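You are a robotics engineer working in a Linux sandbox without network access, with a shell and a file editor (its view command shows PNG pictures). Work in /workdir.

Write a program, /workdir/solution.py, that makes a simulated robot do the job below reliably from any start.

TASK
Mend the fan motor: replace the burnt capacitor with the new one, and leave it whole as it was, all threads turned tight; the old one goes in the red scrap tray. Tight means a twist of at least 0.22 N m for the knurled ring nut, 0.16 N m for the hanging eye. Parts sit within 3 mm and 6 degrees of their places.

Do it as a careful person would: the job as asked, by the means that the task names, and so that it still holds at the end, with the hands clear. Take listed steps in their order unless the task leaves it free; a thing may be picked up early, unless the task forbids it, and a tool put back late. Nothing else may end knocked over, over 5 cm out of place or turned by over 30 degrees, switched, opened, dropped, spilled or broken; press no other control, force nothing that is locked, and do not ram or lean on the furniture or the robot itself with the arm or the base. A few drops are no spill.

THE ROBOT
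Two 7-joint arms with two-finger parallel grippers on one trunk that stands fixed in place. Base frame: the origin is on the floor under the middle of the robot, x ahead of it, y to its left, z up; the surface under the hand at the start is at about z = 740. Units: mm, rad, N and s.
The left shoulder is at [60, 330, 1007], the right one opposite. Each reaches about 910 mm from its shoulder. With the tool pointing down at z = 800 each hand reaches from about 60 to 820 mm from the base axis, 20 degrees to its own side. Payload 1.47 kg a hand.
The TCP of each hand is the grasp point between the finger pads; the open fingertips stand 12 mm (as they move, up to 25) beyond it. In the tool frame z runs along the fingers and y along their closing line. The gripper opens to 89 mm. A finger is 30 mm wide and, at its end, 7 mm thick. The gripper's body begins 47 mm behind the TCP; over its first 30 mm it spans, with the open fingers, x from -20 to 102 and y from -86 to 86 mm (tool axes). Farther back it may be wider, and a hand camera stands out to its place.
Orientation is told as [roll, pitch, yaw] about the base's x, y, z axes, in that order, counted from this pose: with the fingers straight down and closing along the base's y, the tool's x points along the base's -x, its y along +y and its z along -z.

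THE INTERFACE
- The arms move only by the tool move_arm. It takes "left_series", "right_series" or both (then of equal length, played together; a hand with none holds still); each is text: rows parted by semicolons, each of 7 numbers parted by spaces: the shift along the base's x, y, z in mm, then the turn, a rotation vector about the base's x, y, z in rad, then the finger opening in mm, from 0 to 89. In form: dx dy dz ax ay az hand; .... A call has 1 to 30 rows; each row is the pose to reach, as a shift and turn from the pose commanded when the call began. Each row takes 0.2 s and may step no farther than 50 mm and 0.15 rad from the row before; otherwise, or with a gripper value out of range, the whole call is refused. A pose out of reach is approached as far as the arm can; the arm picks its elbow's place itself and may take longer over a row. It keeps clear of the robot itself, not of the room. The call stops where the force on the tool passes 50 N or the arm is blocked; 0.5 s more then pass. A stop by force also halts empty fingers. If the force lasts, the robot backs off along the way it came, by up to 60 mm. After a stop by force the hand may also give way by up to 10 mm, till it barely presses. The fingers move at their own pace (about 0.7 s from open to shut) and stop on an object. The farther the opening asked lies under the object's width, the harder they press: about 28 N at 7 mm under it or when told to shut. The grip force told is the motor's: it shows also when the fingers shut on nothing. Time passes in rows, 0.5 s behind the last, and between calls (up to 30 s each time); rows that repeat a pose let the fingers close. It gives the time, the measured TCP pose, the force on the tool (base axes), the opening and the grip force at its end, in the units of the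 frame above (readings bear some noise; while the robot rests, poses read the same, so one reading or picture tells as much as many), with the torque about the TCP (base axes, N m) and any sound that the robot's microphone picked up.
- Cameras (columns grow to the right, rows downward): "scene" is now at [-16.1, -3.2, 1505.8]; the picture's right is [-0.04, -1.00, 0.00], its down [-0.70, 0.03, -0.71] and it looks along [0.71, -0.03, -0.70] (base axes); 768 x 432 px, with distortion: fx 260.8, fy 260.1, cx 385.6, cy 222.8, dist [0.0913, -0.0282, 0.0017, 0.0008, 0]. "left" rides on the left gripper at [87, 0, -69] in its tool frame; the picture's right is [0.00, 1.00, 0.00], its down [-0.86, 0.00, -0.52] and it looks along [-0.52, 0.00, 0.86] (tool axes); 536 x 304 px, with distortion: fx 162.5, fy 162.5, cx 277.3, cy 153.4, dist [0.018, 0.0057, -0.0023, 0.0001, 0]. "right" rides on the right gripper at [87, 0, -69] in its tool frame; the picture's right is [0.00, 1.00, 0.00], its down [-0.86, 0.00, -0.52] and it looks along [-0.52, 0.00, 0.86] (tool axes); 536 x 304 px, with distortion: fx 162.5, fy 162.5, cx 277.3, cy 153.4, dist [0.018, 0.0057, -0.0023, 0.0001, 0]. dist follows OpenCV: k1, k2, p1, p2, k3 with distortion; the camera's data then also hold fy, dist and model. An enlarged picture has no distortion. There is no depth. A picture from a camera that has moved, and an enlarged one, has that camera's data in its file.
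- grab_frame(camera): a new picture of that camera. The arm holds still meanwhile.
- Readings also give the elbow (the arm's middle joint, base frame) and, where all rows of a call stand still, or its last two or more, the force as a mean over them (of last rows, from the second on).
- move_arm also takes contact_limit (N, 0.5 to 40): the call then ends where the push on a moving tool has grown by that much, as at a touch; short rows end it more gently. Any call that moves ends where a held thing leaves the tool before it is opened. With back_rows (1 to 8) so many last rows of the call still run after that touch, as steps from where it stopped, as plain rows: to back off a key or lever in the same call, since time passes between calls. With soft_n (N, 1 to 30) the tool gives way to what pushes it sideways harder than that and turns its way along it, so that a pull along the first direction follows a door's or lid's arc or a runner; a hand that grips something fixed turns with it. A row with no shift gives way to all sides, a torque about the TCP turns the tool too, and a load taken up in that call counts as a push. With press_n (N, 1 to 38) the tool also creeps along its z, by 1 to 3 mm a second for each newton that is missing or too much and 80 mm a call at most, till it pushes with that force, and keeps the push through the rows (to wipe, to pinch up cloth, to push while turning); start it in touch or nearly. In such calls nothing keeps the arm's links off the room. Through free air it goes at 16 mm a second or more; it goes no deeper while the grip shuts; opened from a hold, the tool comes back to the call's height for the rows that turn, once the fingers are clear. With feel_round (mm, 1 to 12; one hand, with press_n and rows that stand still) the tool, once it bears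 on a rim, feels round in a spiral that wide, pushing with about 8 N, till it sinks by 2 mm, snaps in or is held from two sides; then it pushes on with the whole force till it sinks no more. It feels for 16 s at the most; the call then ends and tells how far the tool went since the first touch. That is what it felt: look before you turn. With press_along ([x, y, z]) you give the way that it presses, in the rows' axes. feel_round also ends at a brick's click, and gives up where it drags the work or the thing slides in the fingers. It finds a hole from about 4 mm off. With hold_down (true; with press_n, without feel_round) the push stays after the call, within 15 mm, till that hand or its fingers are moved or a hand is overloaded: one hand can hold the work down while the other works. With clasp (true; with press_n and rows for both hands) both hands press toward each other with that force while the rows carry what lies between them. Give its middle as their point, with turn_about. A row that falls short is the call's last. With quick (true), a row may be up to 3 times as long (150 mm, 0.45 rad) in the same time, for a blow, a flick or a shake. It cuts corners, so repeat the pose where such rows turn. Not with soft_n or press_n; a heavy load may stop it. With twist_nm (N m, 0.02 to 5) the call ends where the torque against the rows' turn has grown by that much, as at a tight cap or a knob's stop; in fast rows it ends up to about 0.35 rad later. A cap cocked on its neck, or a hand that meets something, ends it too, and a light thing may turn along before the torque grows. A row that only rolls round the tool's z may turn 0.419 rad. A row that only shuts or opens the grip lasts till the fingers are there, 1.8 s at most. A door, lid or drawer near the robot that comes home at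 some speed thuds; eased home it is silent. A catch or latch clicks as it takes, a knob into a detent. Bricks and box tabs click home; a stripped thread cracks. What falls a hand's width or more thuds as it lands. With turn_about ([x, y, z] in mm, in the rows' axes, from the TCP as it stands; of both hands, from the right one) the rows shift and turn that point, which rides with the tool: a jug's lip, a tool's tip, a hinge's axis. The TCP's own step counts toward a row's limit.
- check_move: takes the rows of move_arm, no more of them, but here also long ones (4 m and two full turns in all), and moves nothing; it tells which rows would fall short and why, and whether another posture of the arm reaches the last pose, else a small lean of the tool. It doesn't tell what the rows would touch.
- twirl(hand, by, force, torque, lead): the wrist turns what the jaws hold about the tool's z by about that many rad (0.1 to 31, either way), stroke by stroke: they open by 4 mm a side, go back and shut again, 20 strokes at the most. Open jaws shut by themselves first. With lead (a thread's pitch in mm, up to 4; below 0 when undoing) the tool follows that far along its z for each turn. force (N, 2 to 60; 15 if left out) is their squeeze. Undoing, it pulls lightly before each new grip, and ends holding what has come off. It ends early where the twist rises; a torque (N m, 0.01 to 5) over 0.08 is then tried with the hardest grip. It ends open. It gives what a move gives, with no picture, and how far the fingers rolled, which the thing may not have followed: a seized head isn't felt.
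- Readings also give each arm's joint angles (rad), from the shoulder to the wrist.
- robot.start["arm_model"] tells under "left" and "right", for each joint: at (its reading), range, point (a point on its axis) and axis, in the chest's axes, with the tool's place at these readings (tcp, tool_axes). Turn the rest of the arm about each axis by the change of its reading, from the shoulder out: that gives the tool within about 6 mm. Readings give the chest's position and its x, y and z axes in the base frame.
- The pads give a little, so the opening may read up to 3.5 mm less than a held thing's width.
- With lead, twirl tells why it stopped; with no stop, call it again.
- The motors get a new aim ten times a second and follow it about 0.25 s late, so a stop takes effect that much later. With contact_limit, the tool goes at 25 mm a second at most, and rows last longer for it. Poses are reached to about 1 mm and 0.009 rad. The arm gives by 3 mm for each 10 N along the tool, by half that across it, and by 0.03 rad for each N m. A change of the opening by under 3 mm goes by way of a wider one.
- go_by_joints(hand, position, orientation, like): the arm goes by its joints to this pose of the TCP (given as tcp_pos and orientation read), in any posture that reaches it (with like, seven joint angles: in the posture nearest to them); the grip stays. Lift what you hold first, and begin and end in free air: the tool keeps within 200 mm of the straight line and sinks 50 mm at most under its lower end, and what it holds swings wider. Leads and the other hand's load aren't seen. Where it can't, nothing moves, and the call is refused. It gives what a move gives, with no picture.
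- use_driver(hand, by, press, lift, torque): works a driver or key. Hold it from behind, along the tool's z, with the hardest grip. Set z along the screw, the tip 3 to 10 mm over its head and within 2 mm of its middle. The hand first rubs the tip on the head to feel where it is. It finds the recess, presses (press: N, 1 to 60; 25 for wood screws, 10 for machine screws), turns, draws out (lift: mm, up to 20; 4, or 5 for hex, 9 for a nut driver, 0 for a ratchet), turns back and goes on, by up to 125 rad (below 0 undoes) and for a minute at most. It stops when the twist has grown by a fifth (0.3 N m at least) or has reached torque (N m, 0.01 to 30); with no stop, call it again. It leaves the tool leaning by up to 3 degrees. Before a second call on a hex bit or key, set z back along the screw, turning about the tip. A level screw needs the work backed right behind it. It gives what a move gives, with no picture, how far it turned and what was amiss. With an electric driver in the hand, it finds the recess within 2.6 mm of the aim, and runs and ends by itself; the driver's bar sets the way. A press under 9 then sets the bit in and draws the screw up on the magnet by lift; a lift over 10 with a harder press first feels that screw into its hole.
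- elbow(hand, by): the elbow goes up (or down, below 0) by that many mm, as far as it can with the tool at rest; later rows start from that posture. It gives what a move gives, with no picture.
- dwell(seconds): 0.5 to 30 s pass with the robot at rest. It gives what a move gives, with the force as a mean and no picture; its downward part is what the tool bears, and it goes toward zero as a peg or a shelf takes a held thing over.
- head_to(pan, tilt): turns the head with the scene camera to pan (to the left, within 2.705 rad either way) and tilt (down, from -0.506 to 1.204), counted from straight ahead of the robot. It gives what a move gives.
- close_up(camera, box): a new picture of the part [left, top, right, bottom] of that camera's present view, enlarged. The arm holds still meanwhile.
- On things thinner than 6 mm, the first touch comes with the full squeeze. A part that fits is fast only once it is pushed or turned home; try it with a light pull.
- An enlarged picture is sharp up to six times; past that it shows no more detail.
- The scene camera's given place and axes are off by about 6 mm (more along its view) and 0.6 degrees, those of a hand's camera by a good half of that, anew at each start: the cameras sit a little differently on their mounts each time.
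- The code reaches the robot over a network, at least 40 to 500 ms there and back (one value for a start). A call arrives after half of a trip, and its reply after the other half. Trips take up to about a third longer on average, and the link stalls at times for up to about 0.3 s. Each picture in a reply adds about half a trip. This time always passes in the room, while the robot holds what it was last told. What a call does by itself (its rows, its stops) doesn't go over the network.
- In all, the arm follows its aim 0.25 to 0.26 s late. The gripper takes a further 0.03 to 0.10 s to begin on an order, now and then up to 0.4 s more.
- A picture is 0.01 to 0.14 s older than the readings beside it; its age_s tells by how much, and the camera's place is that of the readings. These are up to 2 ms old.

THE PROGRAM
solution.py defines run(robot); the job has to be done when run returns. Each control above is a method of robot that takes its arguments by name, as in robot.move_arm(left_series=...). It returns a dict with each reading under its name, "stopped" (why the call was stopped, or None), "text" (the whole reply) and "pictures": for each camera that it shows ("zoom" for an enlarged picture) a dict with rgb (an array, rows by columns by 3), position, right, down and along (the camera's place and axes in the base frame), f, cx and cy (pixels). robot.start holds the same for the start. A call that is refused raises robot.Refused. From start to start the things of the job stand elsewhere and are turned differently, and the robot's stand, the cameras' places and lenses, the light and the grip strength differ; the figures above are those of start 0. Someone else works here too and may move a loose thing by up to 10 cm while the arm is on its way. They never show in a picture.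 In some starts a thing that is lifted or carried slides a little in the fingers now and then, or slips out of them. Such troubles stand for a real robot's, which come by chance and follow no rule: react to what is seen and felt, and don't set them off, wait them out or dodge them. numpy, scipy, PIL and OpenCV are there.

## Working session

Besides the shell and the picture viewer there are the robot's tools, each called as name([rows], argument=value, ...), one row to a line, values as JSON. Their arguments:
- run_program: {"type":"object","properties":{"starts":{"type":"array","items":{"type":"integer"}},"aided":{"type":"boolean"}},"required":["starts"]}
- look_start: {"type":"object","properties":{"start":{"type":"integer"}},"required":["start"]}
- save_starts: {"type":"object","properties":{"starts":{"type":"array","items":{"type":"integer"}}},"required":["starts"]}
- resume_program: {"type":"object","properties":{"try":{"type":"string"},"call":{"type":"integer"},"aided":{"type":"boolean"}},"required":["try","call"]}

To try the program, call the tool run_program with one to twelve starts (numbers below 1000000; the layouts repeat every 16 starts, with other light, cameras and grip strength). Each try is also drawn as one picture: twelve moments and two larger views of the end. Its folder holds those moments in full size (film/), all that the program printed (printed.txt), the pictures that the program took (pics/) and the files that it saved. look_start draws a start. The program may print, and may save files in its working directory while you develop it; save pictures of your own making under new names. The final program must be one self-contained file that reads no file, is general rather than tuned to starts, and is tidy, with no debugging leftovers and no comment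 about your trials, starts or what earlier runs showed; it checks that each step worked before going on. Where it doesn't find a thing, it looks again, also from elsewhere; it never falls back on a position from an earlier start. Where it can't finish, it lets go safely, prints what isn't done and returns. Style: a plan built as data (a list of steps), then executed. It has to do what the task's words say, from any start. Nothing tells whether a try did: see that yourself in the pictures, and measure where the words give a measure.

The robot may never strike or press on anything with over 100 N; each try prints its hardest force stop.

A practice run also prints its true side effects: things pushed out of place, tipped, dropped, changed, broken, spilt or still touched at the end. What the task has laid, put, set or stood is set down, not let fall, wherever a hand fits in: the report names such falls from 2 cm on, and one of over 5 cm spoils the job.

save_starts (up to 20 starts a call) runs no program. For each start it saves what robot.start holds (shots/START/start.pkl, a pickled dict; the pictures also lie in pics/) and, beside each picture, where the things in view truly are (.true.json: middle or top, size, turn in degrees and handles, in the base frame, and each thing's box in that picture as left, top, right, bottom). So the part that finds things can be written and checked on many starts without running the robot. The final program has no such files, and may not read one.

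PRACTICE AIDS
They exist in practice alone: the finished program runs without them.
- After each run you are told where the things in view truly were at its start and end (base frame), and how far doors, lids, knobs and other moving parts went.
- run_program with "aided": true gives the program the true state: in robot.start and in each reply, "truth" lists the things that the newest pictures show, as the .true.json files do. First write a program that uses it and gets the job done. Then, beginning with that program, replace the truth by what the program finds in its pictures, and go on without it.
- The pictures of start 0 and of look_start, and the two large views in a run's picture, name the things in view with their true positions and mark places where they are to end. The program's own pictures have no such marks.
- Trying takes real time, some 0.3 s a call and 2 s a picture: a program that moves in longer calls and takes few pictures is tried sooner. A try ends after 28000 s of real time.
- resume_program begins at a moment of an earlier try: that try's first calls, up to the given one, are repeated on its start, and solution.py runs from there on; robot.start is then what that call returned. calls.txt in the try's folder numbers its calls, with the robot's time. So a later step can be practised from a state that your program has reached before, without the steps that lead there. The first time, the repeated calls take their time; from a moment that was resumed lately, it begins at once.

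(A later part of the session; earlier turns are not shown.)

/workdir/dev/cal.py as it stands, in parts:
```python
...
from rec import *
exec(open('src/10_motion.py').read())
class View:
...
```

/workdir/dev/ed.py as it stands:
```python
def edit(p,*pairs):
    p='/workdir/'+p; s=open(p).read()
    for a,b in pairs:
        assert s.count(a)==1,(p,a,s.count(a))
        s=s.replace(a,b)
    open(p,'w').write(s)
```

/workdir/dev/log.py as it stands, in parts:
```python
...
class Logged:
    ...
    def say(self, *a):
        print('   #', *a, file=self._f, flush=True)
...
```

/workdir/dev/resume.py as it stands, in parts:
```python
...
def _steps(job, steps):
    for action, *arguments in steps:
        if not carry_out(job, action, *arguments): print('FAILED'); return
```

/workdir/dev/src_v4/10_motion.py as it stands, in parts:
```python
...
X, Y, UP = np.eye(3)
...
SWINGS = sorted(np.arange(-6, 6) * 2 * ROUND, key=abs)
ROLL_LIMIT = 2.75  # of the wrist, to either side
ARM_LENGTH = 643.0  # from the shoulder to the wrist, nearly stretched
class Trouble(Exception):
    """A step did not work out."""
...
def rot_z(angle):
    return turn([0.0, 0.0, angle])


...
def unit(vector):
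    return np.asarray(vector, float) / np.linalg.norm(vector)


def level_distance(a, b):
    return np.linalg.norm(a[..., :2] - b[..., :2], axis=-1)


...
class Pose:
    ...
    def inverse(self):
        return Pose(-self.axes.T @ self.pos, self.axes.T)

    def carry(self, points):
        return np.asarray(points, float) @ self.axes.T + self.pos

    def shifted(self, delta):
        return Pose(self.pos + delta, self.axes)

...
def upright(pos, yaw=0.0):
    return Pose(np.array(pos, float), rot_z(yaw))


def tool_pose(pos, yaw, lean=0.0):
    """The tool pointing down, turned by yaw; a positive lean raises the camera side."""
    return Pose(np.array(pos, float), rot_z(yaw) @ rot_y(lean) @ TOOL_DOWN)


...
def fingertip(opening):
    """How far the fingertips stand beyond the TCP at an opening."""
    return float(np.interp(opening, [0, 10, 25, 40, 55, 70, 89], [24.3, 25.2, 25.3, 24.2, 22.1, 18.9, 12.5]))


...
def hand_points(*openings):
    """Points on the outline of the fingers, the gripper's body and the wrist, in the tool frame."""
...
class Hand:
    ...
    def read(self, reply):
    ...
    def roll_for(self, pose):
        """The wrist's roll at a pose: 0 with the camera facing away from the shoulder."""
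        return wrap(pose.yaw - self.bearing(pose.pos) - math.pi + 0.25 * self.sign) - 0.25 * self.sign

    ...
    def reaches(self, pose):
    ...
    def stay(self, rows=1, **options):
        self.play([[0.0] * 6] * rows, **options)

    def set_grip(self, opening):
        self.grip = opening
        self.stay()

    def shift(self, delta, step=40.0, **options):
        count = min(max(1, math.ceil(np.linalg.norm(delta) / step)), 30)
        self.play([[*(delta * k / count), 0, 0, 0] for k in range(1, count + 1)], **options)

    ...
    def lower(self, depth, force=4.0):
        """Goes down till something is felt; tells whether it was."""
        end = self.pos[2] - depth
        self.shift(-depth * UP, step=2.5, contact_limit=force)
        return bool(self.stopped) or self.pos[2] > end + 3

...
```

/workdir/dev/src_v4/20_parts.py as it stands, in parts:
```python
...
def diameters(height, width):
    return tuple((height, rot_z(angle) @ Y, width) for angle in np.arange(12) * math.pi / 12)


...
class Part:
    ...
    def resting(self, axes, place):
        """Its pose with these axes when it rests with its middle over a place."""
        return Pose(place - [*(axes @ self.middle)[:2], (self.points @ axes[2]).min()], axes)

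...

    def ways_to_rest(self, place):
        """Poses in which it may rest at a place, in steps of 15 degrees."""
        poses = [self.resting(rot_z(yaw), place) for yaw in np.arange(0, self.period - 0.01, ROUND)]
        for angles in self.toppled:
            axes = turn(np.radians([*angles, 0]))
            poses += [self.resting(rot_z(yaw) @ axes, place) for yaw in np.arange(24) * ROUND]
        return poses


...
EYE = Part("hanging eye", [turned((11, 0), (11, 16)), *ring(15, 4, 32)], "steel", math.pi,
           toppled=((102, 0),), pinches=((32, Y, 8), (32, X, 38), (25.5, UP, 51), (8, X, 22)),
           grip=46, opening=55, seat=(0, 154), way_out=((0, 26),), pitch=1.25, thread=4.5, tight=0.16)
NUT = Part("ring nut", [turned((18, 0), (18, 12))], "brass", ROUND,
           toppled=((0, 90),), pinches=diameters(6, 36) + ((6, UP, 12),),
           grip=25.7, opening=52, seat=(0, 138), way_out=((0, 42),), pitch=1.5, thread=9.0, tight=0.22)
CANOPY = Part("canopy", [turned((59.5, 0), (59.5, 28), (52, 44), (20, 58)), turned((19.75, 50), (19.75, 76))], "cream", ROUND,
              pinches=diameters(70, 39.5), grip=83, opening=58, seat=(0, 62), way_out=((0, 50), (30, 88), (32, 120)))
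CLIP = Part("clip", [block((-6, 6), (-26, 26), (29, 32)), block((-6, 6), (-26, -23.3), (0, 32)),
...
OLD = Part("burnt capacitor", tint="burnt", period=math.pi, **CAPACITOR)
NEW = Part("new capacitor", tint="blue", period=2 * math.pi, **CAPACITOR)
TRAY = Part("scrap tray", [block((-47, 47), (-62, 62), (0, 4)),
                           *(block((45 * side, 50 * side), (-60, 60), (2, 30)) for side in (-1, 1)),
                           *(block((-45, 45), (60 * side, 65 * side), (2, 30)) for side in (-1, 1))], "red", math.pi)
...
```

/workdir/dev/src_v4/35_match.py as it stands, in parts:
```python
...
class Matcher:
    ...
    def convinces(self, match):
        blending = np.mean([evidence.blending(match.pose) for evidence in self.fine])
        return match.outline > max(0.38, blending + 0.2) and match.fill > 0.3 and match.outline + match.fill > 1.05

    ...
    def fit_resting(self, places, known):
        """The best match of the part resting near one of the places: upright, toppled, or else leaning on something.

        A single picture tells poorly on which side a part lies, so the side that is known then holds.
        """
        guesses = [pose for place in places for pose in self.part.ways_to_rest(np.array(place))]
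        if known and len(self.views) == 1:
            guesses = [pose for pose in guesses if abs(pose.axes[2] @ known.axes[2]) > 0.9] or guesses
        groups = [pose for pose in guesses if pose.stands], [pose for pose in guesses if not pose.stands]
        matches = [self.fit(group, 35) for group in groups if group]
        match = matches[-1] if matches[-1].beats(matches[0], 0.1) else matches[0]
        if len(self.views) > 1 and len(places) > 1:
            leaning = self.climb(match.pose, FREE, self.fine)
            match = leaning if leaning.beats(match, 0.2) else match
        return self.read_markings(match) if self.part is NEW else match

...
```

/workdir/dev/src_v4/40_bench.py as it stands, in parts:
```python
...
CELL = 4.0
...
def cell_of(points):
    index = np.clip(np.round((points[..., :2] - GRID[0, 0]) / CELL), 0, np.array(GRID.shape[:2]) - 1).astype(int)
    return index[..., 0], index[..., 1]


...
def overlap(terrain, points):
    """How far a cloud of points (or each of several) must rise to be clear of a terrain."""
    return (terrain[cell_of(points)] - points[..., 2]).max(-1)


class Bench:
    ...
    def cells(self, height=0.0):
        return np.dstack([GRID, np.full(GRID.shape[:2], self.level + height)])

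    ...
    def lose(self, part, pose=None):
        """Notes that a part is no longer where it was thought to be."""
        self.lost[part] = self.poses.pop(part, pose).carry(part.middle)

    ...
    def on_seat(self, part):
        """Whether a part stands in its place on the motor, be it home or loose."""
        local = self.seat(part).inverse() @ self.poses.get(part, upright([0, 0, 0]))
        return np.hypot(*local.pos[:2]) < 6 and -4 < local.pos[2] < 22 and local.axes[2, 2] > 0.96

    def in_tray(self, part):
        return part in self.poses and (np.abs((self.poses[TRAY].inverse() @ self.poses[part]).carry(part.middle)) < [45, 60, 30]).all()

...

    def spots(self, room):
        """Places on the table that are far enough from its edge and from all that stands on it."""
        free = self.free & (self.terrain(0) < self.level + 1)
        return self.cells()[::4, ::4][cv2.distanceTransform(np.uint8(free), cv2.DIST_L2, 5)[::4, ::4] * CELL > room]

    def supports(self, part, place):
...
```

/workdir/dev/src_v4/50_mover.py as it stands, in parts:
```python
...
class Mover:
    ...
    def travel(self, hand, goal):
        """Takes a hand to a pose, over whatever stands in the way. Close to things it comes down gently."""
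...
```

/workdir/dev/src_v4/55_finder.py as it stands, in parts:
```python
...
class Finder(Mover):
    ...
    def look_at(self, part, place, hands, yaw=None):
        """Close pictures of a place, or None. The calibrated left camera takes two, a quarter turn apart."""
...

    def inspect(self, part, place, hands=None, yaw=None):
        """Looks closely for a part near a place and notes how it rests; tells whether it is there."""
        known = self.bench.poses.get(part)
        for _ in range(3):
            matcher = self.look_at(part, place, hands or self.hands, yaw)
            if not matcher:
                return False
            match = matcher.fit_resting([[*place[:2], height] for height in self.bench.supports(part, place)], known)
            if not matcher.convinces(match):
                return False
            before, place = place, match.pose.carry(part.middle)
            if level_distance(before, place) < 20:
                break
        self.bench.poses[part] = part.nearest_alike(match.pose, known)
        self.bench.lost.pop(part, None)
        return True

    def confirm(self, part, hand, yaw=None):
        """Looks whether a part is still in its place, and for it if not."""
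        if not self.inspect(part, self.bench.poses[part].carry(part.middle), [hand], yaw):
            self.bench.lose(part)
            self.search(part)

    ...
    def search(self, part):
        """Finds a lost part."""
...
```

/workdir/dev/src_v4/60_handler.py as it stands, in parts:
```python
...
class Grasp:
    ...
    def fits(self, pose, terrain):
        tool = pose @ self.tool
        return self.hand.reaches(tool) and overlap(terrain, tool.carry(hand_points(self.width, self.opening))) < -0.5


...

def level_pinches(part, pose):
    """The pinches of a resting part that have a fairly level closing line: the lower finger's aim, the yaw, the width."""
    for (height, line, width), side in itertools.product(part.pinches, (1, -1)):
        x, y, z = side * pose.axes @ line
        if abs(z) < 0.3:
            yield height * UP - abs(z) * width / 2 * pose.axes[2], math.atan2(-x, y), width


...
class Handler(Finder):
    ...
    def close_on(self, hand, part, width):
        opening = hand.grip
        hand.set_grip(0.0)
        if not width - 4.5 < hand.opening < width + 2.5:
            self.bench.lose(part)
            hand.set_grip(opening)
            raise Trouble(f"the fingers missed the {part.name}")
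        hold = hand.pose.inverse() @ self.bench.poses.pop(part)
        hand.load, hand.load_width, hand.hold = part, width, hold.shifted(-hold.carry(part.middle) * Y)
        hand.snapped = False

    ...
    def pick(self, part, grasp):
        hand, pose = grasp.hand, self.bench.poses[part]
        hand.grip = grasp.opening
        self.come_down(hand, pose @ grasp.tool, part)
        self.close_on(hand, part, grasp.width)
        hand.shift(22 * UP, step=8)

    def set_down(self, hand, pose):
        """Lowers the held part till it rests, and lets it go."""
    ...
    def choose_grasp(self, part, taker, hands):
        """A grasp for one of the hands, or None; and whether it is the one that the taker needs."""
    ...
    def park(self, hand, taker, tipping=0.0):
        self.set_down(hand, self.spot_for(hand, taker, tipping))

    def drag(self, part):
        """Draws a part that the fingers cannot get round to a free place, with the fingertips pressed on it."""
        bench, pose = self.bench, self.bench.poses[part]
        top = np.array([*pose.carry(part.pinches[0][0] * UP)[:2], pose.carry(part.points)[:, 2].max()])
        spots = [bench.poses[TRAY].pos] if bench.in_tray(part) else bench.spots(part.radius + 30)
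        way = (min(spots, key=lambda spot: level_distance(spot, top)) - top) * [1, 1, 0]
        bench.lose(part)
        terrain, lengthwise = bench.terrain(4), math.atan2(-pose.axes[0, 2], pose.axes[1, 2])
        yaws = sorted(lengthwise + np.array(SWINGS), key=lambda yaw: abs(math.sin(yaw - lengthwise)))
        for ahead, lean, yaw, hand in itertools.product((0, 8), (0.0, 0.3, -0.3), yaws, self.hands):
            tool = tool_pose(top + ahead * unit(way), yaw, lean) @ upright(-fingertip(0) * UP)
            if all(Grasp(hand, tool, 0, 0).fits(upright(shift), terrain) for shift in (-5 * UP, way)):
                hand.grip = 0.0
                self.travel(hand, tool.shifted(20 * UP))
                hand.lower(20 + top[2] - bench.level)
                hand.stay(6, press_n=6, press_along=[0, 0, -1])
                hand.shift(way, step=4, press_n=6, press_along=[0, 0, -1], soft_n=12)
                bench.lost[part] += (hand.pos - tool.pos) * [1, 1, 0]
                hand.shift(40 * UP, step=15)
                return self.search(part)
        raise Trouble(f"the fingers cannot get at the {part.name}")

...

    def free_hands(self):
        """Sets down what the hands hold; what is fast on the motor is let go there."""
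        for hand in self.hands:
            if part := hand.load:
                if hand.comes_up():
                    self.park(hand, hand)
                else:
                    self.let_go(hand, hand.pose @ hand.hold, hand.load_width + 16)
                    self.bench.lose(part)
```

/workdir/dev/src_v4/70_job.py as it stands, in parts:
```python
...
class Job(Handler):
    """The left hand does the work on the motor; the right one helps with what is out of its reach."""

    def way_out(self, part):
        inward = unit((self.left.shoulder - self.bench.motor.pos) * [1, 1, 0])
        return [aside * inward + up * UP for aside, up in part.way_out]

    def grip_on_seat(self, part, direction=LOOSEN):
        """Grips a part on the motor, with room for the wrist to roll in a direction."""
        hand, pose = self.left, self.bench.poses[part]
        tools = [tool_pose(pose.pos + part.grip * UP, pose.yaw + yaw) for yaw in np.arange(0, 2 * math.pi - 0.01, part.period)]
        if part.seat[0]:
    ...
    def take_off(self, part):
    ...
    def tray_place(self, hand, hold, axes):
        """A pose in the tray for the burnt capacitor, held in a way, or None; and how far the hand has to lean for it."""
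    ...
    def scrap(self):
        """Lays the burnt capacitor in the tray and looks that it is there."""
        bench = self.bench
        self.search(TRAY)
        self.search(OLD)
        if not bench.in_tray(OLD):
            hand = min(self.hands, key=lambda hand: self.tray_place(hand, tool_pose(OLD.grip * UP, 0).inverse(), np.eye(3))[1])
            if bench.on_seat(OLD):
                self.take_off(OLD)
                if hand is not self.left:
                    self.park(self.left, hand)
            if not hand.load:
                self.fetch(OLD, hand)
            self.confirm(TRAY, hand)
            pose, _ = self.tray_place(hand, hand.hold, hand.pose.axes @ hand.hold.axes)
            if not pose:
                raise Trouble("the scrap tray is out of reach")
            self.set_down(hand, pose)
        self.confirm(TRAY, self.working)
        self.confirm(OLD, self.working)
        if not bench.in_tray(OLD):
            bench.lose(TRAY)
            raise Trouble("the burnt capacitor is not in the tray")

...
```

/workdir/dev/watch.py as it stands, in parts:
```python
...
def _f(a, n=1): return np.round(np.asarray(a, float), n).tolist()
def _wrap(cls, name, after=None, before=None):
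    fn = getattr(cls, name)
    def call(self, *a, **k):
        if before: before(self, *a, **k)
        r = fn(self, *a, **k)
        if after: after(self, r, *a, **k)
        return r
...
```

```bash
cd /workdir && python3 - <<'E'
exec(open('/workdir/dev/ed.py').read())
edit('src/60_handler.py',
 ("""        tool = pose @ self.tool
        return self.hand.reaches(tool) and overlap(terrain, tool.carry(hand_points(self.width, self.opening))) < -0.5
""","""        tool, points = pose @ self.tool, hand_points(self.width, (self.width + self.opening) / 2, self.opening)
        return self.hand.reaches(tool) and overlap(terrain, tool.carry(points)) < -0.5
"""),
 ("hand.opening < width + 2.5","hand.opening < width + 1.7"))
edit('src/35_match.py',
 ("""        A single picture tells poorly on which side a part lies, so the side that is known then holds.
        \"\"\"
        guesses = [pose for place in places for pose in self.part.ways_to_rest(np.array(place))]
        if known and len(self.views) == 1:
            guesses = [pose for pose in guesses if abs(pose.axes[2] @ known.axes[2]) > 0.9] or guesses
""","""        A single picture tells poorly on which side and how high a part lies, so what is known of that then holds.
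        \"\"\"
        guesses = [pose for place in places for pose in self.part.ways_to_rest(np.array(place))]
        if known and len(self.views) == 1:
            guesses = [pose for pose in guesses if self.part.rests_alike(pose, known)] or guesses
"""),
 ("if len(self.views) > 1 and len(places) > 1:","if len(self.views) > 1 and (len(places) > 1 or not self.convinces(match)):"))
edit('src/20_parts.py',
 ("""    def ways_to_rest(self, place):""","""    def rests_alike(self, pose, other):
        \"\"\"Whether it lies on the same kind of side and as high in two poses.\"\"\"
        return abs(pose.axes[2] @ other.axes[2]) > 0.9 and abs(pose.carry(self.middle)[2] - other.carry(self.middle)[2]) < 3

    def ways_to_rest(self, place):"""),
 ("""              pinches=diameters(70, 39.5), grip=83, opening=58, seat=(0, 62), way_out=((0, 50), (30, 88), (32, 120)))""",
  """              toppled=((0, 135), (0, 180)), pinches=diameters(70, 39.5),
              grip=83, opening=58, seat=(0, 62), way_out=((0, 50), (30, 88), (32, 120)))"""))
E
sed -n 1,30p dev/ds.py; (time python3 dev/refit.py "e['part']=='canopy'" 040_start17 040_start15) 2>&1 | cut -c1-150
```

```text
import sys,json,glob,time; sys.path.insert(0,'/workdir/dev')
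from rec import *
import pickle
for f in sorted(glob.glob('/workdir/src/*.py')):
    if not (globals().get('PARTIAL') and f>'/workdir/src/4'): exec(open(f).read())
PARTS={p.name:p for p in (EYE,NUT,CANOPY,CLIP,OLD,NEW,TRAY)}
PARTS['knurled ring nut']=NUT
TRUE = {EYE: 'hanging eye', NUT: 'knurled ring nut', CANOPY: 'canopy', CLIP: 'retaining clip', OLD: 'burnt capacitor', NEW: 'new capacitor', TRAY: 'fan scrap tray'}
class FakeRobot:
    def __init__(s,k): s.start=pickle.load(open(f'/workdir/shots/{k%16}/start.pkl','rb'))
OFF=np.array([[0,-0.8555,-0.5178],[1,0,0],[0,-0.5178,0.8555]]).T@[86.6,0,-69.3]
def start_of(run):
    return int(run.split('start')[1])
def mount_off(run,side):
    import os
    j=json.load(open(f'/workdir/runs/{run}/pics/000_{side}.json')); return j
def axes_of(p): return pose_of(p).axes
def view_of(r,grey=None):
    p=r['pic']; a=axes_of(p)
    if r['camera']=='scene': return View(p,pose_of(p),grey)
    if 'view' in (r.get('extra') or {}): return View(p,Pose(*r['extra']['view']),r['extra']['grey'])
    e=r['extra']['error']; tcp=np.array(r['state'][r['camera']+'_tcp_pos'])
    return View(p,Pose(tcp+a@(r['extra'].get('off',OFF)+e[:3]),a@turn(e[3:])),grey)
def tool_of(r):
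    s=r['state']; c=r['camera']; return Pose(np.array(s[c+'_tcp_pos']),Rotation.from_euler('xyz',s[c+'_orientation']).as_matrix()@TOOL_DOWN)
def entry(r,part):
    for t in r['truth'] or []:
        if t['name']==TRUE[part]: return t
def true_pose(r,part):
    t=entry(r,part)
040_start17 421 canopy l s 1.17 o 0.68 f 0.86  tilt 0 [-0.9  1.6  0.2] yaw 3 truetilt 0
040_start17 440 canopy l s 0.17 o 0.20 f 0.68 BAD tilt 0 [  91.3 -129.7    5.2] yaw -3 truetilt 8
040_start17 446 canopy l s 0.82 o 0.35 f 0.90 BAD tilt 0 [ 7.4 -1.6 -7.8] yaw 5 truetilt 8
040_start17 450 canopy l s 0.52 o 0.22 f 0.73 BAD tilt 0 [  54.1 -169.    54.2] yaw -7 truetilt 8
040_start17 457 canopy l s 1.25 o 0.56 f 0.93  tilt 10 [-2.5  0.7  1.2] yaw -3 truetilt 8
040_start17 461 canopy l s 0.68 o 0.22 f 0.75 BAD tilt 0 [  60.8 -175.3   54.2] yaw 2 truetilt 8
040_start17 469 canopy l s 0.76 o 0.23 f 0.83 BAD tilt 135 [  73.1 -179.1    8.2] yaw -4 truetilt 8
040_start17 475 canopy l s 0.96 o 0.37 f 0.86 BAD tilt 135 [  88.5 -175.3    8.2] yaw -1 truetilt 8
040_start17 481 canopy l s 0.85 o 0.24 f 0.86 BAD tilt 0 [ 104.9 -179.7   54.2] yaw 7 truetilt 8
040_start17 487 canopy l s 0.83 o 0.40 f 0.88  tilt 10 [-6.2  1.7 -1.8] yaw -5 truetilt 8
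040_start17 491 canopy l s 0.82 o 0.27 f 0.85 BAD tilt 135 [  96.4 -164.1    8.2] yaw -6 truetilt 8
040_start17 497 canopy l s 0.89 o 0.23 f 0.85 BAD tilt 0 [ 104.  -161.4   54.2] yaw -3 truetilt 8
040_start17 503 canopy l s 0.73 o 0.28 f 0.81 BAD tilt 135 [  93.6 -151.4    8.2] yaw 4 truetilt 8
040_start17 514 canopy l s 0.09 o 0.17 f 0.65 BAD tilt 0 [  95.8 -128.9    5.2] yaw -1 truetilt 8
040_start17 520 canopy l s 1.31 o 0.66 f 0.90  tilt 8 [ 0.5 -0.1  1.9] yaw 5 truetilt 8
040_start17 524 canopy l s 0.50 o 0.23 f 0.72 BAD tilt 0 [  54.  -169.5   54.2] yaw -4 truetilt 8
040_start17 531 canopy l s 0.68 o 0.36 f 0.82 BAD tilt 0 [-4.8  0.9 -7.8] yaw -3 truetilt 8
040_start17 535 canopy l s 0.63 o 0.23 f 0.74 BAD tilt 0 [  61.1 -174.9   54.2] yaw -6 truetilt 8
040_start17 541 canopy l s 0.89 o 0.31 f 0.84 BAD tilt 135 [  82.8 -178.     8.2] yaw 6 truetilt 8
040_start17 547 canopy l s 0.94 o 0.34 f 0.86 BAD tilt 135 [  89.6 -174.4    8.2] yaw 2 truetilt 8
040_start17 553 canopy l s 0.87 o 0.30 f 0.83 BAD tilt 0 [  98.3 -175.6   54.2] yaw 5 truetilt 8
040_start17 561 canopy l s 1.07 o 0.53 f 0.91  tilt 12 [-3.2  1.8  0.8] yaw -2 truetilt 8
040_start17 565 canopy l s 0.93 o 0.29 f 0.86 BAD tilt 0 [ 104.4 -169.3   54.2] yaw -1 truetilt 8
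040_start17 571 canopy l s 0.85 o 0.20 f 0.85 BAD tilt 0 [ 106.3 -164.1   54.2] yaw -2 truetilt 8
040_start17 577 canopy l s 0.67 o 0.25 f 0.87 BAD tilt 135 [ 102.2 -151.6   -4.8] yaw -1 truetilt 8
040_start17 587 canopy l s 0.31 o 0.22 f 0.70 BAD tilt 135 [  52.2 -127.8    8.2] yaw -3 truetilt 8
040_start17 595 canopy l s 0.88 o 0.36 f 0.93 BAD tilt 0 [ 7.5 -1.6 -7.8] yaw -0 truetilt 8
040_start17 599 canopy l s 0.73 o 0.30 f 0.77 BAD tilt 135 [  55.2 -164.4    8.2] yaw 4 truetilt 8
040_start17 606 canopy l s 1.27 o 0.57 f 0.93  tilt 11 [-4.   0.5  1.2] yaw 3 truetilt 8
040_start17 610 canopy l s 0.66 o 0.22 f 0.75 BAD tilt 0 [  62.2 -175.3   54.2] yaw -7 truetilt 8
040_start17 618 canopy l s 0.61 o 0.21 f 0.86 BAD tilt 0 [  83.4 -186.9    5.2] yaw -1 truetilt 8
040_start17 624 canopy l s 0.85 o 0.28 f 0.83 BAD tilt 0 [  94.8 -191.4   54.2] yaw -5 truetilt 8
040_start17 630 canopy l s 0.89 o 0.30 f 0.84 BAD tilt 0 [  98.8 -175.6   54.2] yaw 0 truetilt 8
040_start17 636 canopy l s 0.83 o 0.25 f 0.86 BAD tilt 0 [ 108.8 -164.9   54.2] yaw 2 truetilt 8
040_start17 642 canopy l s 0.86 o 0.23 f 0.85 BAD tilt 0 [ 106.8 -162.8   54.2] yaw -2 truetilt 8
040_start17 648 canopy l s 0.61 o 0.20 f 0.88 BAD tilt 135 [ 101.1 -156.1   -4.8] yaw -1 truetilt 8
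040_start17 658 canopy l s 0.31 o 0.22 f 0.71 BAD tilt 135 [  47.4 -129.2   -4.8] yaw -5 truetilt 8
040_start17 664 canopy l s 1.21 o 0.58 f 0.91  tilt 2 [ 1.1 -2.8  1.9] yaw 0 truetilt 8
040_start17 668 canopy l s 0.69 o 0.21 f 0.78 BAD tilt 0 [  53.5 -168.4   54.2] yaw -1 truetilt 8
040_start17 675 canopy l s 0.84 o 0.35 f 0.90 BAD tilt 0 [-4.6  0.8 -7.8] yaw 4 truetilt 8
040_start17 679 canopy l s 0.65 o 0.21 f 0.75 BAD tilt 0 [  60.8 -175.5   54.2] yaw -7 truetilt 8
040_start17 687 canopy l s 0.66 o 0.21 f 0.77 BAD tilt 0 [  66.5 -179.1   54.2] yaw 7 truetilt 8
040_start17 693 canopy l s 0.75 o 0.25 f 0.81 BAD tilt 0 [  94.3 -191.4   54.2] yaw -3 truetilt 8
040_start17 699 canopy l s 0.85 o 0.28 f 0.84 BAD tilt 0 [  99.6 -175.8   54.2] yaw 0 truetilt 8
040_start17 705 canopy l s 0.73 o 0.27 f 0.81 BAD tilt 0 [ 105.6 -167.9   54.2] yaw 0 truetilt 8
040_start17 711 canopy l s 0.87 o 0.21 f 0.86 BAD tilt 0 [ 106.2 -163.1   54.2] yaw -4 truetilt 8
040_start17 717 canopy l s 0.66 o 0.26 f 0.85 BAD tilt 135 [  95.2 -150.3   -4.8] yaw -0 truetilt 8
040_start17 726 canopy l s 0.32 o 0.25 f 0.70 BAD tilt 135 [  53.8 -119.     8.2] yaw -3 truetilt 8
040_start17 732 canopy l s 0.63 o 0.33 f 0.82 BAD tilt 0 [ 7.3 -1.7 -7.8] yaw 5 truetilt 8
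040_start17 736 canopy l s 0.64 o 0.33 f 0.72 BAD tilt 168 [  57.3 -166.4    3.4] yaw -1 truetilt 8
040_start17 743 canopy l s 0.84 o 0.35 f 0.90 BAD tilt 0 [-4.4  0.6 -7.8] yaw -2 truetilt 8
040_start17 747 canopy l s 0.59 o 0.22 f 0.73 BAD tilt 0 [  61.3 -175.9   54.2] yaw -1 truetilt 8
040_start17 753 canopy l s 0.83 o 0.27 f 0.83 BAD tilt 135 [  73.4 -178.3    8.2] yaw -6 truetilt 8
040_start17 759 canopy l s 0.94 o 0.34 f 0.86 BAD tilt 135 [  89.7 -174.3    8.2] yaw 3 truetilt 8
040_start17 765 canopy l s 0.93 o 0.31 f 0.84 BAD tilt 0 [  98.6 -176.    54.2] yaw -0 truetilt 8
040_start17 773 canopy l s 0.92 o 0.28 f 0.89 BAD tilt 135 [  96.4 -164.4    8.2] yaw -5 truetilt 8
040_start17 779 canopy l s 0.84 o 0.25 f 0.83 BAD tilt 0 [ 104.6 -160.5   54.2] yaw 5 truetilt 8
040_start17 785 canopy l s 0.58 o 0.28 f 0.82 BAD tilt 0 [  93.3 -132.     5.2] yaw -7 truetilt 8
040_start17 796 canopy l s 0.28 o 0.23 f 0.70 BAD tilt 135 [  54.1 -119.     8.2] yaw -4 truetilt 8
040_start17 802 canopy l s 0.75 o 0.35 f 0.86 BAD tilt 0 [ 6.8 -1.2 -7.8] yaw 5 truetilt 8
040_start17 806 canopy l s 0.66 o 0.21 f 0.77 BAD tilt 0 [  54.5 -168.9   54.2] yaw 4 truetilt 8
040_start17 813 canopy l s 1.07 o 0.55 f 0.85  tilt 12 [-4.2  0.7  1.5] yaw 2 truetilt 8
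040_start17 817 canopy l s 0.69 o 0.22 f 0.76 BAD tilt 0 [  60.9 -175.2   54.2] yaw -6 truetilt 8
040_start17 825 canopy l s 0.66 o 0.23 f 0.80 BAD tilt 135 [  67.4 -176.9    8.2] yaw -5 truetilt 8
040_start17 831 canopy l s 0.74 o 0.24 f 0.82 BAD tilt 0 [  92.5 -193.9   54.2] yaw -3 truetilt 8
040_start17 837 canopy l s 0.91 o 0.30 f 0.86 BAD tilt 135 [  93.9 -168.     8.2] yaw -3 truetilt 8
040_start17 843 canopy l s 0.87 o 0.29 f 0.86 BAD tilt 135 [  95.6 -165.8    8.2] yaw 2 truetilt 8
040_start17 849 canopy l s 0.76 o 0.21 f 0.82 BAD tilt 0 [ 106.4 -164.7   54.2] yaw 5 truetilt 8
040_start17 855 canopy l s 0.50 o 0.25 f 0.80 BAD tilt 0 [  96.9 -134.8    5.2] yaw -6 truetilt 8
040_start15 203 canopy l s 0.57 o 0.28 f 0.81 BAD tilt 0 [194.8 -81.5  59.3] yaw 3 truetilt 135
040_start15 209 canopy l s 1.92 o 0.80 f 0.99  tilt 135 [-0.   0.5  0.3] yaw 6 truetilt 135
040_start15 213 canopy l s 0.95 o 0.34 f 0.83 BAD tilt 135 [218.2 -82.9  13.3] yaw -3 truetilt 135
040_start15 220 canopy l s 1.23 o 0.61 f 0.98  tilt 135 [-0.4 -0.3  0.3] yaw 6 truetilt 135
040_start15 224 canopy l s 0.71 o 0.22 f 0.77 BAD tilt 0 [220.3 -93.3  59.3] yaw -4 truetilt 135
040_start15 232 canopy l s 1.33 o 0.64 f 0.99  tilt 135 [-0.6 -0.6  0.3] yaw 6 truetilt 135
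040_start15 236 canopy l s 0.77 o 0.24 f 0.79 BAD tilt 0 [226.9 -92.9  59.3] yaw 0 truetilt 135
040_start15 242 canopy l s 1.04 o 0.39 f 0.88 BAD tilt 135 [251.5 -89.1  13.3] yaw -2 truetilt 135
040_start15 248 canopy l s 1.60 o 0.54 f 0.81 BAD tilt 135 [243.  -85.9  62.3] yaw -6 truetilt 135
040_start15 254 canopy l s 0.90 o 0.25 f 0.87 BAD tilt 0 [264.  -60.4  59.3] yaw -3 truetilt 135
040_start15 262 canopy l s 1.40 o 0.65 f 0.98  tilt 135 [ 0.1 -0.   0.3] yaw 4 truetilt 135
040_start15 266 canopy l s 0.99 o 0.37 f 0.88 BAD tilt 135 [253.3 -55.3  13.3] yaw 3 truetilt 135
040_start15 275 canopy l s 0.59 o 0.30 f 0.81 BAD tilt 0 [194.6 -81.4  59.3] yaw -5 truetilt 135
040_start15 281 canopy l s 1.94 o 0.82 f 0.99  tilt 135 [0.3 0.2 0.3] yaw 6 truetilt 135
040_start15 285 canopy l s 0.91 o 0.29 f 0.83 BAD tilt 0 [209.4 -81.2  59.3] yaw 5 truetilt 135
040_start15 292 canopy l s 1.26 o 0.63 f 0.97  tilt 135 [-0.8 -0.2  0.3] yaw 6 truetilt 135
040_start15 296 canopy l s 0.74 o 0.18 f 0.81 BAD tilt 0 [231.3 -95.4  59.3] yaw -4 truetilt 135
040_start15 304 canopy l s 1.37 o 0.67 f 0.97  tilt 135 [-0.8 -0.7  0.3] yaw 6 truetilt 135
040_start15 308 canopy l s 0.80 o 0.28 f 0.78 BAD tilt 0 [ 222.1 -101.4   59.3] yaw 5 truetilt 135
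040_start15 314 canopy l s 0.98 o 0.32 f 0.84 BAD tilt 0 [ 250.8 -104.9   59.3] yaw 0 truetilt 135
040_start15 320 canopy l s 1.53 o 0.50 f 0.80 BAD tilt 135 [241.5 -86.3  62.3] yaw 2 truetilt 135
040_start15 326 canopy l s 1.57 o 0.52 f 0.84 BAD tilt 141 [256.8 -56.5  58.8] yaw 4 truetilt 135
040_start15 332 canopy l s 1.39 o 0.70 f 0.99  tilt 135 [-0.3 -0.7  0.3] yaw 6 truetilt 135
040_start15 338 canopy l s 1.35 o 0.63 f 0.98  tilt 135 [ 0.  -0.7  0.3] yaw 5 truetilt 135
040_start15 342 canopy l s 0.66 o 0.25 f 0.77 BAD tilt 0 [234.4 -45.2  59.3] yaw -6 truetilt 135
040_start15 352 canopy l s 0.59 o 0.32 f 0.80 BAD tilt 0 [194.2 -80.3  59.3] yaw 3 truetilt 135
040_start15 358 canopy l s 1.91 o 0.79 f 0.99  tilt 135 [-0.1  0.5  0.3] yaw 6 truetilt 135
040_start15 362 canopy l s 0.88 o 0.28 f 0.83 BAD tilt 0 [209.  -81.4  59.3] yaw -4 truetilt 135
040_start15 369 canopy l s 1.21 o 0.60 f 0.97  tilt 135 [-0.3  0.3  0.3] yaw 5 truetilt 135
040_start15 373 canopy l s 0.90 o 0.29 f 0.80 BAD tilt 0 [244.3 -94.6  59.3] yaw 5 truetilt 135
040_start15 381 canopy l s 1.34 o 0.64 f 0.98  tilt 135 [-0.5  0.1  0.3] yaw 5 truetilt 135
040_start15 385 canopy l s 0.90 o 0.25 f 0.83 BAD tilt 180 [247.  -98.   10.3] yaw 6 truetilt 135
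040_start15 391 canopy l s 0.93 o 0.29 f 0.83 BAD tilt 0 [ 253.7 -106.4   59.3] yaw -1 truetilt 135
040_start15 397 canopy l s 1.55 o 0.51 f 0.80 BAD tilt 135 [241.4 -87.5  62.3] yaw 7 truetilt 135
040_start15 403 canopy l s 1.59 o 0.54 f 0.83 BAD tilt 142 [256.5 -56.2  58.5] yaw -6 truetilt 135
040_start15 409 canopy l s 0.59 o 0.24 f 0.82 BAD tilt 135 [-20.2   7.1   0.3] yaw -3 truetilt 135
040_start15 415 canopy l s 1.39 o 0.65 f 0.98  tilt 135 [ 0.  -0.1  0.3] yaw 5 truetilt 135
040_start15 419 canopy l s 0.68 o 0.24 f 0.78 BAD tilt 0 [234.3 -44.5  59.3] yaw -6 truetilt 135
040_start15 428 canopy l s 0.58 o 0.32 f 0.80 BAD tilt 0 [194.1 -79.8  59.3] yaw 4 truetilt 135
040_start15 434 canopy l s 1.96 o 0.83 f 0.99  tilt 135 [0.1 0.5 0.3] yaw 6 truetilt 135
040_start15 438 canopy l s 0.94 o 0.34 f 0.84 BAD tilt 135 [216.7 -80.8  13.3] yaw 4 truetilt 135
040_start15 445 canopy l s 1.27 o 0.64 f 0.97  tilt 135 [-0.9 -1.   0.3] yaw 6 truetilt 135
040_start15 449 canopy l s 0.93 o 0.30 f 0.80 BAD tilt 0 [243.3 -94.5  59.3] yaw 7 truetilt 135
040_start15 457 canopy l s 1.32 o 0.62 f 0.98  tilt 135 [-0.1 -0.   0.3] yaw 6 truetilt 135
040_start15 461 canopy l s 0.76 o 0.25 f 0.78 BAD tilt 0 [222.9 -98.7  59.3] yaw 1 truetilt 135
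040_start15 467 canopy l s 1.03 o 0.39 f 0.85 BAD tilt 135 [249.  -90.8  13.3] yaw 7 truetilt 135
040_start15 473 canopy l s 1.60 o 0.52 f 0.81 BAD tilt 135 [241.5 -85.4  62.3] yaw 2 truetilt 135
040_start15 479 canopy l s 1.39 o 0.35 f 0.85 BAD tilt 135 [254.5 -72.8  62.3] yaw -4 truetilt 135
040_start15 485 canopy l s 1.37 o 0.70 f 0.99  tilt 135 [-0.4 -0.7  0.3] yaw 6 truetilt 135
040_start15 491 canopy l s 1.37 o 0.62 f 0.98  tilt 135 [ 0.3 -0.2  0.3] yaw 5 truetilt 135
040_start15 495 canopy l s 0.67 o 0.24 f 0.77 BAD tilt 0 [234.9 -44.7  59.3] yaw -7 truetilt 135
040_start15 504 canopy l s 0.66 o 0.28 f 0.84 BAD tilt 180 [207.  -87.1  -2.7] yaw -4 truetilt 135
040_start15 510 canopy l s 1.90 o 0.79 f 0.99  tilt 135 [-0.   0.5  0.3] yaw 6 truetilt 135
040_start15 514 canopy l s 0.88 o 0.28 f 0.83 BAD tilt 0 [209.7 -81.2  59.3] yaw -4 truetilt 135
040_start15 521 canopy l s 1.29 o 0.65 f 0.98  tilt 135 [-1.  -0.5  0.3] yaw 6 truetilt 135
040_start15 525 canopy l s 0.71 o 0.20 f 0.79 BAD tilt 0 [225.4 -92.8  59.3] yaw -5 truetilt 135
040_start15 533 canopy l s 1.34 o 0.64 f 0.98  tilt 135 [-0.5 -0.2  0.3] yaw 5 truetilt 135
040_start15 537 canopy l s 1.08 o 0.37 f 0.87 BAD tilt 135 [247.4 -90.4  13.3] yaw 6 truetilt 135
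040_start15 543 canopy l s 1.05 o 0.39 f 0.86 BAD tilt 135 [249.4 -90.5  13.3] yaw 6 truetilt 135
040_start15 549 canopy l s 1.55 o 0.50 f 0.81 BAD tilt 135 [241.  -87.9  62.3] yaw 5 truetilt 135
040_start15 555 canopy l s 1.41 o 0.37 f 0.84 BAD tilt 135 [254.9 -73.9  62.3] yaw -1 truetilt 135
040_start15 561 canopy l s 1.30 o 0.71 f 0.99  tilt 135 [0.9 0.4 0.3] yaw 5 truetilt 135
040_start15 567 canopy l s 1.36 o 0.63 f 0.98  tilt 135 [ 0.3 -0.8  0.3] yaw 5 truetilt 135
040_start15 571 canopy l s 0.65 o 0.23 f 0.77 BAD tilt 0 [234.6 -43.8  59.3] yaw -0 truetilt 135
040_start15 581 canopy l s 0.64 o 0.28 f 0.81 BAD tilt 0 [215.8 -85.   59.3] yaw -7 truetilt 135
040_start15 587 canopy l s 1.90 o 0.79 f 0.99  tilt 135 [0.1 0.5 0.3] yaw 6 truetilt 135
040_start15 591 canopy l s 0.89 o 0.29 f 0.83 BAD tilt 0 [209.2 -81.   59.3] yaw 5 truetilt 135
040_start15 598 canopy l s 1.28 o 0.64 f 0.98  tilt 135 [-0.6 -0.6  0.3] yaw 6 truetilt 135
040_start15 602 canopy l s 0.78 o 0.25 f 0.77 BAD tilt 0 [217.6 -98.6  59.3] yaw -3 truetilt 135
040_start15 610 canopy l s 1.36 o 0.66 f 0.97  tilt 135 [-0.4 -0.1  0.3] yaw 5 truetilt 135
040_start15 614 canopy l s 1.10 o 0.39 f 0.87 BAD tilt 135 [246.9 -90.5  13.3] yaw 7 truetilt 135
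040_start15 620 canopy l s 1.03 o 0.37 f 0.86 BAD tilt 135 [249.8 -91.1  13.3] yaw 6 truetilt 135
040_start15 626 canopy l s 1.55 o 0.50 f 0.81 BAD tilt 135 [241.2 -87.6  62.3] yaw 5 truetilt 135
040_start15 632 canopy l s 1.40 o 0.37 f 0.84 BAD tilt 135 [254.3 -72.8  62.3] yaw -4 truetilt 135
040_start15 638 canopy l s 0.60 o 0.24 f 0.82 BAD tilt 135 [-20.6   5.1   0.3] yaw -1 truetilt 135
040_start15 644 canopy l s 1.36 o 0.62 f 0.99  tilt 135 [ 0.3 -0.8  0.3] yaw 5 truetilt 135
040_start15 648 canopy l s 0.67 o 0.24 f 0.77 BAD tilt 0 [234.3 -44.8  59.3] yaw -2 truetilt 135

real	5m12.428s
user	9m57.635s
sys	0m1.356s
```

```bash
cd /workdir && python3 - <<'E'
exec(open('/workdir/dev/ed.py').read())
edit('src/40_bench.py',
 ("""    def spots(self, room):
        \"\"\"Places on the table that are far enough from its edge and from all that stands on it.\"\"\"
        free = self.free & (self.terrain(0) < self.level + 1)
        return self.cells()[::4, ::4][cv2.distanceTransform(np.uint8(free), cv2.DIST_L2, 5)[::4, ::4] * CELL > room]
""","""    def room(self):
        \"\"\"A chart of the distances to the table's edge and to all that stands on it.\"\"\"
        return cv2.distanceTransform(np.uint8(self.free & (self.terrain(0) < self.level + 1)), cv2.DIST_L2, 5) * CELL

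    def spots(self, room):
        return self.cells()[::4, ::4][self.room()[::4, ::4] > room]
"""))
s=open('src/60_handler.py').read()
a=s.index("    def drag(self, part):"); b=s.index("    def free_hands(self):")
s=s[:a]+'''    def strokes(self, start, way, yaws, opening):
        """The hands and tool poses with which the fingertips can go from a point along a way."""
        terrain = self.bench.terrain(4)
        for lean, yaw, hand in itertools.product((0.0, 0.3, -0.3), yaws, self.hands):
            tool = tool_pose(start, yaw, lean) @ upright(-fingertip(opening) * UP)
            if all(Grasp(hand, tool, opening, opening).fits(upright(shift), terrain) for shift in (-5 * UP, way)):
                yield hand, tool

    def drag(self, part):
        """Draws a part that the fingers cannot get round to a free place, with the fingertips pressed on it."""
        bench, pose = self.bench, self.bench.poses[part]
        top = np.array([*pose.carry(part.pinches[0][0] * UP)[:2], pose.carry(part.points)[:, 2].max()])
        spots = [bench.poses[TRAY].pos] if bench.in_tray(part) else bench.spots(part.radius + 30)
        way = (min(spots, key=lambda spot: level_distance(spot, top)) - top) * [1, 1, 0]
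        bench.lose(part)
        lengthwise = math.atan2(-pose.axes[0, 2], pose.axes[1, 2])
        for ahead in (0, 8):
            for hand, tool in self.strokes(top + ahead * unit(way), way, lengthwise + ALIGNED_FIRST, 0.0):
                hand.grip = 0.0
                self.travel(hand, tool.shifted(20 * UP))
                hand.lower(20 + top[2] - bench.level)
                hand.stay(6, press_n=6, press_along=[0, 0, -1])
                hand.shift(way, step=4, press_n=6, press_along=[0, 0, -1], soft_n=12)
                bench.lost[part] += (hand.pos - tool.pos) * [1, 1, 0]
                hand.shift(40 * UP, step=15)
                return
        raise Trouble(f"the fingers cannot get at the {part.name}")

    def roll_over(self):
        """Pushes at the top of the overturned canopy where there is room for it to roll: if it can be, on to its rim."""
        bench, pose = self.bench, self.bench.poses[CANOPY]
        top = np.array([*pose.carry(CANOPY.middle)[:2], pose.carry(CANOPY.points)[:, 2].max()])
        bench.lose(CANOPY)
        room = bench.room()
        for yaw in math.atan2(-pose.axes[1, 2], -pose.axes[0, 2]) + ALIGNED_FIRST:
            ahead = rot_z(yaw) @ X
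            way = (170 if ahead @ pose.axes[:, 2] < -0.5 else 120) * ahead
            if room[cell_of(top + way - 30 * ahead)] > 65 and room[cell_of(top + way / 2)] > 40:
                for hand, tool in self.strokes(top - 85 * ahead - 22 * UP, way, (yaw, yaw + math.pi), 50.0):
                    hand.grip = 50.0
                    self.travel(hand, tool)
                    hand.shift(way, step=6, contact_limit=8)
                    bench.lost[CANOPY] += way - 50 * ahead
                    hand.shift(90 * UP, step=15)
                    return
        raise Trouble("there is no room to roll the canopy on to its rim")

    def fetch(self, part, taker):
        """Gets a part into the taker's hand; if need be it is first turned upright or taken to a better place."""
        bench, hands = self.bench, sorted(self.hands, key=lambda hand: hand is not taker)
        for _ in range(8):
            self.search(part)
            grasp, _ = self.choose_grasp(part, taker, hands)
            self.confirm(part, grasp and grasp.hand, grasp and (bench.poses[part] @ grasp.tool).yaw)
            grasp, needed = self.choose_grasp(part, taker, hands)
            if bell_over_collar(part, bench.poses[part]):
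                self.roll_over()
            elif not grasp:
                self.drag(part)
            elif self.working in (self.left, grasp.hand):
                self.pick(part, grasp)
                if needed:
                    return
                self.park(grasp.hand, taker, grasp.tipping)
        raise Trouble(f"the fingers cannot get at the {part.name}")

'''+s[b:]
open('src/60_handler.py','w').write(s)
edit('src/60_handler.py',
 ("""def level_pinches(part, pose):""","""def bell_over_collar(part, pose):
    return part is CANOPY and pose.axes[2, 2] < 0.5


def level_pinches(part, pose):"""),
 ("""        if abs(z) < 0.3:
            yield""","""        if abs(z) < 0.3 and not bell_over_collar(part, pose):
            yield"""))
edit('src/10_motion.py',
 ("""ROLL_LIMIT =""","""ALIGNED_FIRST = np.array(sorted(SWINGS, key=lambda swing: round(abs(math.sin(swing)), 2)))
ROLL_LIMIT ="""))
edit('src/55_finder.py',
 ("""    def inspect(self, part, place, hands=None, yaw=None):""","""    def inspect(self, part, place, hand=None, yaw=None):"""),
 ("self.look_at(part, place, hands or self.hands, yaw)","self.look_at(part, place, [hand] if hand else self.hands, yaw)"),
 ("self.bench.poses[part].carry(part.middle), [hand], yaw)","self.bench.poses[part].carry(part.middle), hand, yaw)"))
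edit('src/70_job.py',
 ("""        if not bench.in_tray(OLD):
            hand = min(self.hands, key=lambda hand: self.tray_place(hand, tool_pose(OLD.grip * UP, 0).inverse(), np.eye(3))[1])
            if bench.on_seat(OLD):""","""        hand = min(self.hands, key=lambda hand: self.tray_place(hand, tool_pose(OLD.grip * UP, 0).inverse(), np.eye(3))[1])
        if not bench.in_tray(OLD) or self.last_laid is not OLD and self.choose_grasp(OLD, hand, self.hands)[0]:
            if bench.on_seat(OLD):"""))
E
grep -n "class Handler" -A22 src/60_handler.py | head -40
```

```text
76:class Handler(Finder):
77-    """Picks parts up and sets them down."""
78-
79-    def close_on(self, hand, part, width):
80-        opening = hand.grip
81-        hand.set_grip(0.0)
82-        if not width - 4.5 < hand.opening < width + 1.7:
83-            self.bench.lose(part)
84-            hand.set_grip(opening)
85-            raise Trouble(f"the fingers missed the {part.name}")
86-        hold = hand.pose.inverse() @ self.bench.poses.pop(part)
87-        hand.load, hand.load_width, hand.hold = part, width, hold.shifted(-hold.carry(part.middle) * Y)
88-        hand.snapped = False
89-
90-    def let_go(self, hand, pose, opening):
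91-        part, hand.load = hand.load, None
92-        self.bench.poses[part] = pose
93-        hand.set_grip(opening)
94-
95-    def pick(self, part, grasp):
96-        hand, pose = grasp.hand, self.bench.poses[part]
97-        hand.grip = grasp.opening
98-        self.come_down(hand, pose @ grasp.tool, part)
```

```bash
cd /workdir && python3 - <<'E'
exec(open('/workdir/dev/ed.py').read())
edit('src/70_job.py',
 ("self.last_laid is not OLD and","not self.scrapped and"),
 ("""            self.set_down(hand, pose)
        self.confirm(TRAY""","""            self.set_down(hand, pose)
            self.scrapped = True
        self.confirm(TRAY"""),
 ('''with what is out of its reach."""
''','''with what is out of its reach."""
    scrapped = False  # whether the burnt capacitor has been laid in the tray; it may also fall into it
'''))
E
cat > dev/r_b.py <<'E'
_rng = np.random.default_rng(5)
def _overturn(job):
    hand = job.left
    job.search(CANOPY)
    if job.bench.on_seat(CANOPY): job.take_off(CANOPY)
    else: job.fetch(CANOPY, hand)
    spots = [s for s in job.bench.spots(95) if 330 < level_distance(s, hand.shoulder) < 620]
    terrain = job.bench.terrain(15)
    for k in range(4000):
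        spot, yaw = spots[_rng.integers(len(spots))], _rng.uniform(0, 6.28)
        axes = tool_pose([0, 0, 0], yaw, 1.35).axes
        pose = CANOPY.resting(axes @ hand.hold.axes, spot)
        tool = pose @ hand.hold.inverse()
        if abs(hand.roll_for(tool)) > 1.0 and abs(hand.roll_for(tool)) < 2.3 and Grasp(hand, hand.hold.inverse(), 40, 89).fits(pose, terrain): break
    job.travel(hand, tool.shifted(25 * UP))
    hand.lower(30)
    hand.load = None; hand.set_grip(89); hand.shift(-70 * tool.axes[:, 2] * [1, 1, 0] + 20 * UP); hand.shift(120 * UP)
    job.bench.lose(CANOPY, pose)
    job.search(CANOPY)
Job.overturn = _overturn; _overturn.__name__ = 'overturn'
def _back(job):
    global ALIGNED_FIRST
    keep = ALIGNED_FIRST
    job.search(CANOPY)
    if not bell_over_collar(CANOPY, job.bench.poses[CANOPY]): return
    ALIGNED_FIRST = keep + math.pi
    try: job.roll_over()
    finally: ALIGNED_FIRST = keep
Job.back = _back; _back.__name__ = 'back'
def _righted(job):
    job.fetch(CANOPY, job.left); job.park(job.left, job.left)
Job.righted = _righted; _righted.__name__ = 'righted'
def run(robot):
    job = Job(robot)
    _steps(job, [(Job.survey,), (Job.measure_motor,), (Job.note_eye,), (Job.search, NEW), (Job.search, TRAY), (Job.put_aside, EYE), (Job.put_aside, NUT),
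       (Job.overturn,), (Job.righted,), (Job.overturn,), (Job.back,), (Job.righted,), (Job.overturn,), (Job.righted,), (Job.rest,)])
E
cat >> dev/watch.py <<'E'
_wrap(Handler, 'roll_over', None, lambda s: LOG.say('ROLL', _f(s.bench.poses[CANOPY].axes[:, 2], 2)))
_wrap(Handler, 'drag', None, lambda s, part: LOG.say('DRAG', part.name))
E
./build.sh dev/watch.py dev/resume.py dev/r_b.py dev/log.py
```

```text
1855 solution.py
```

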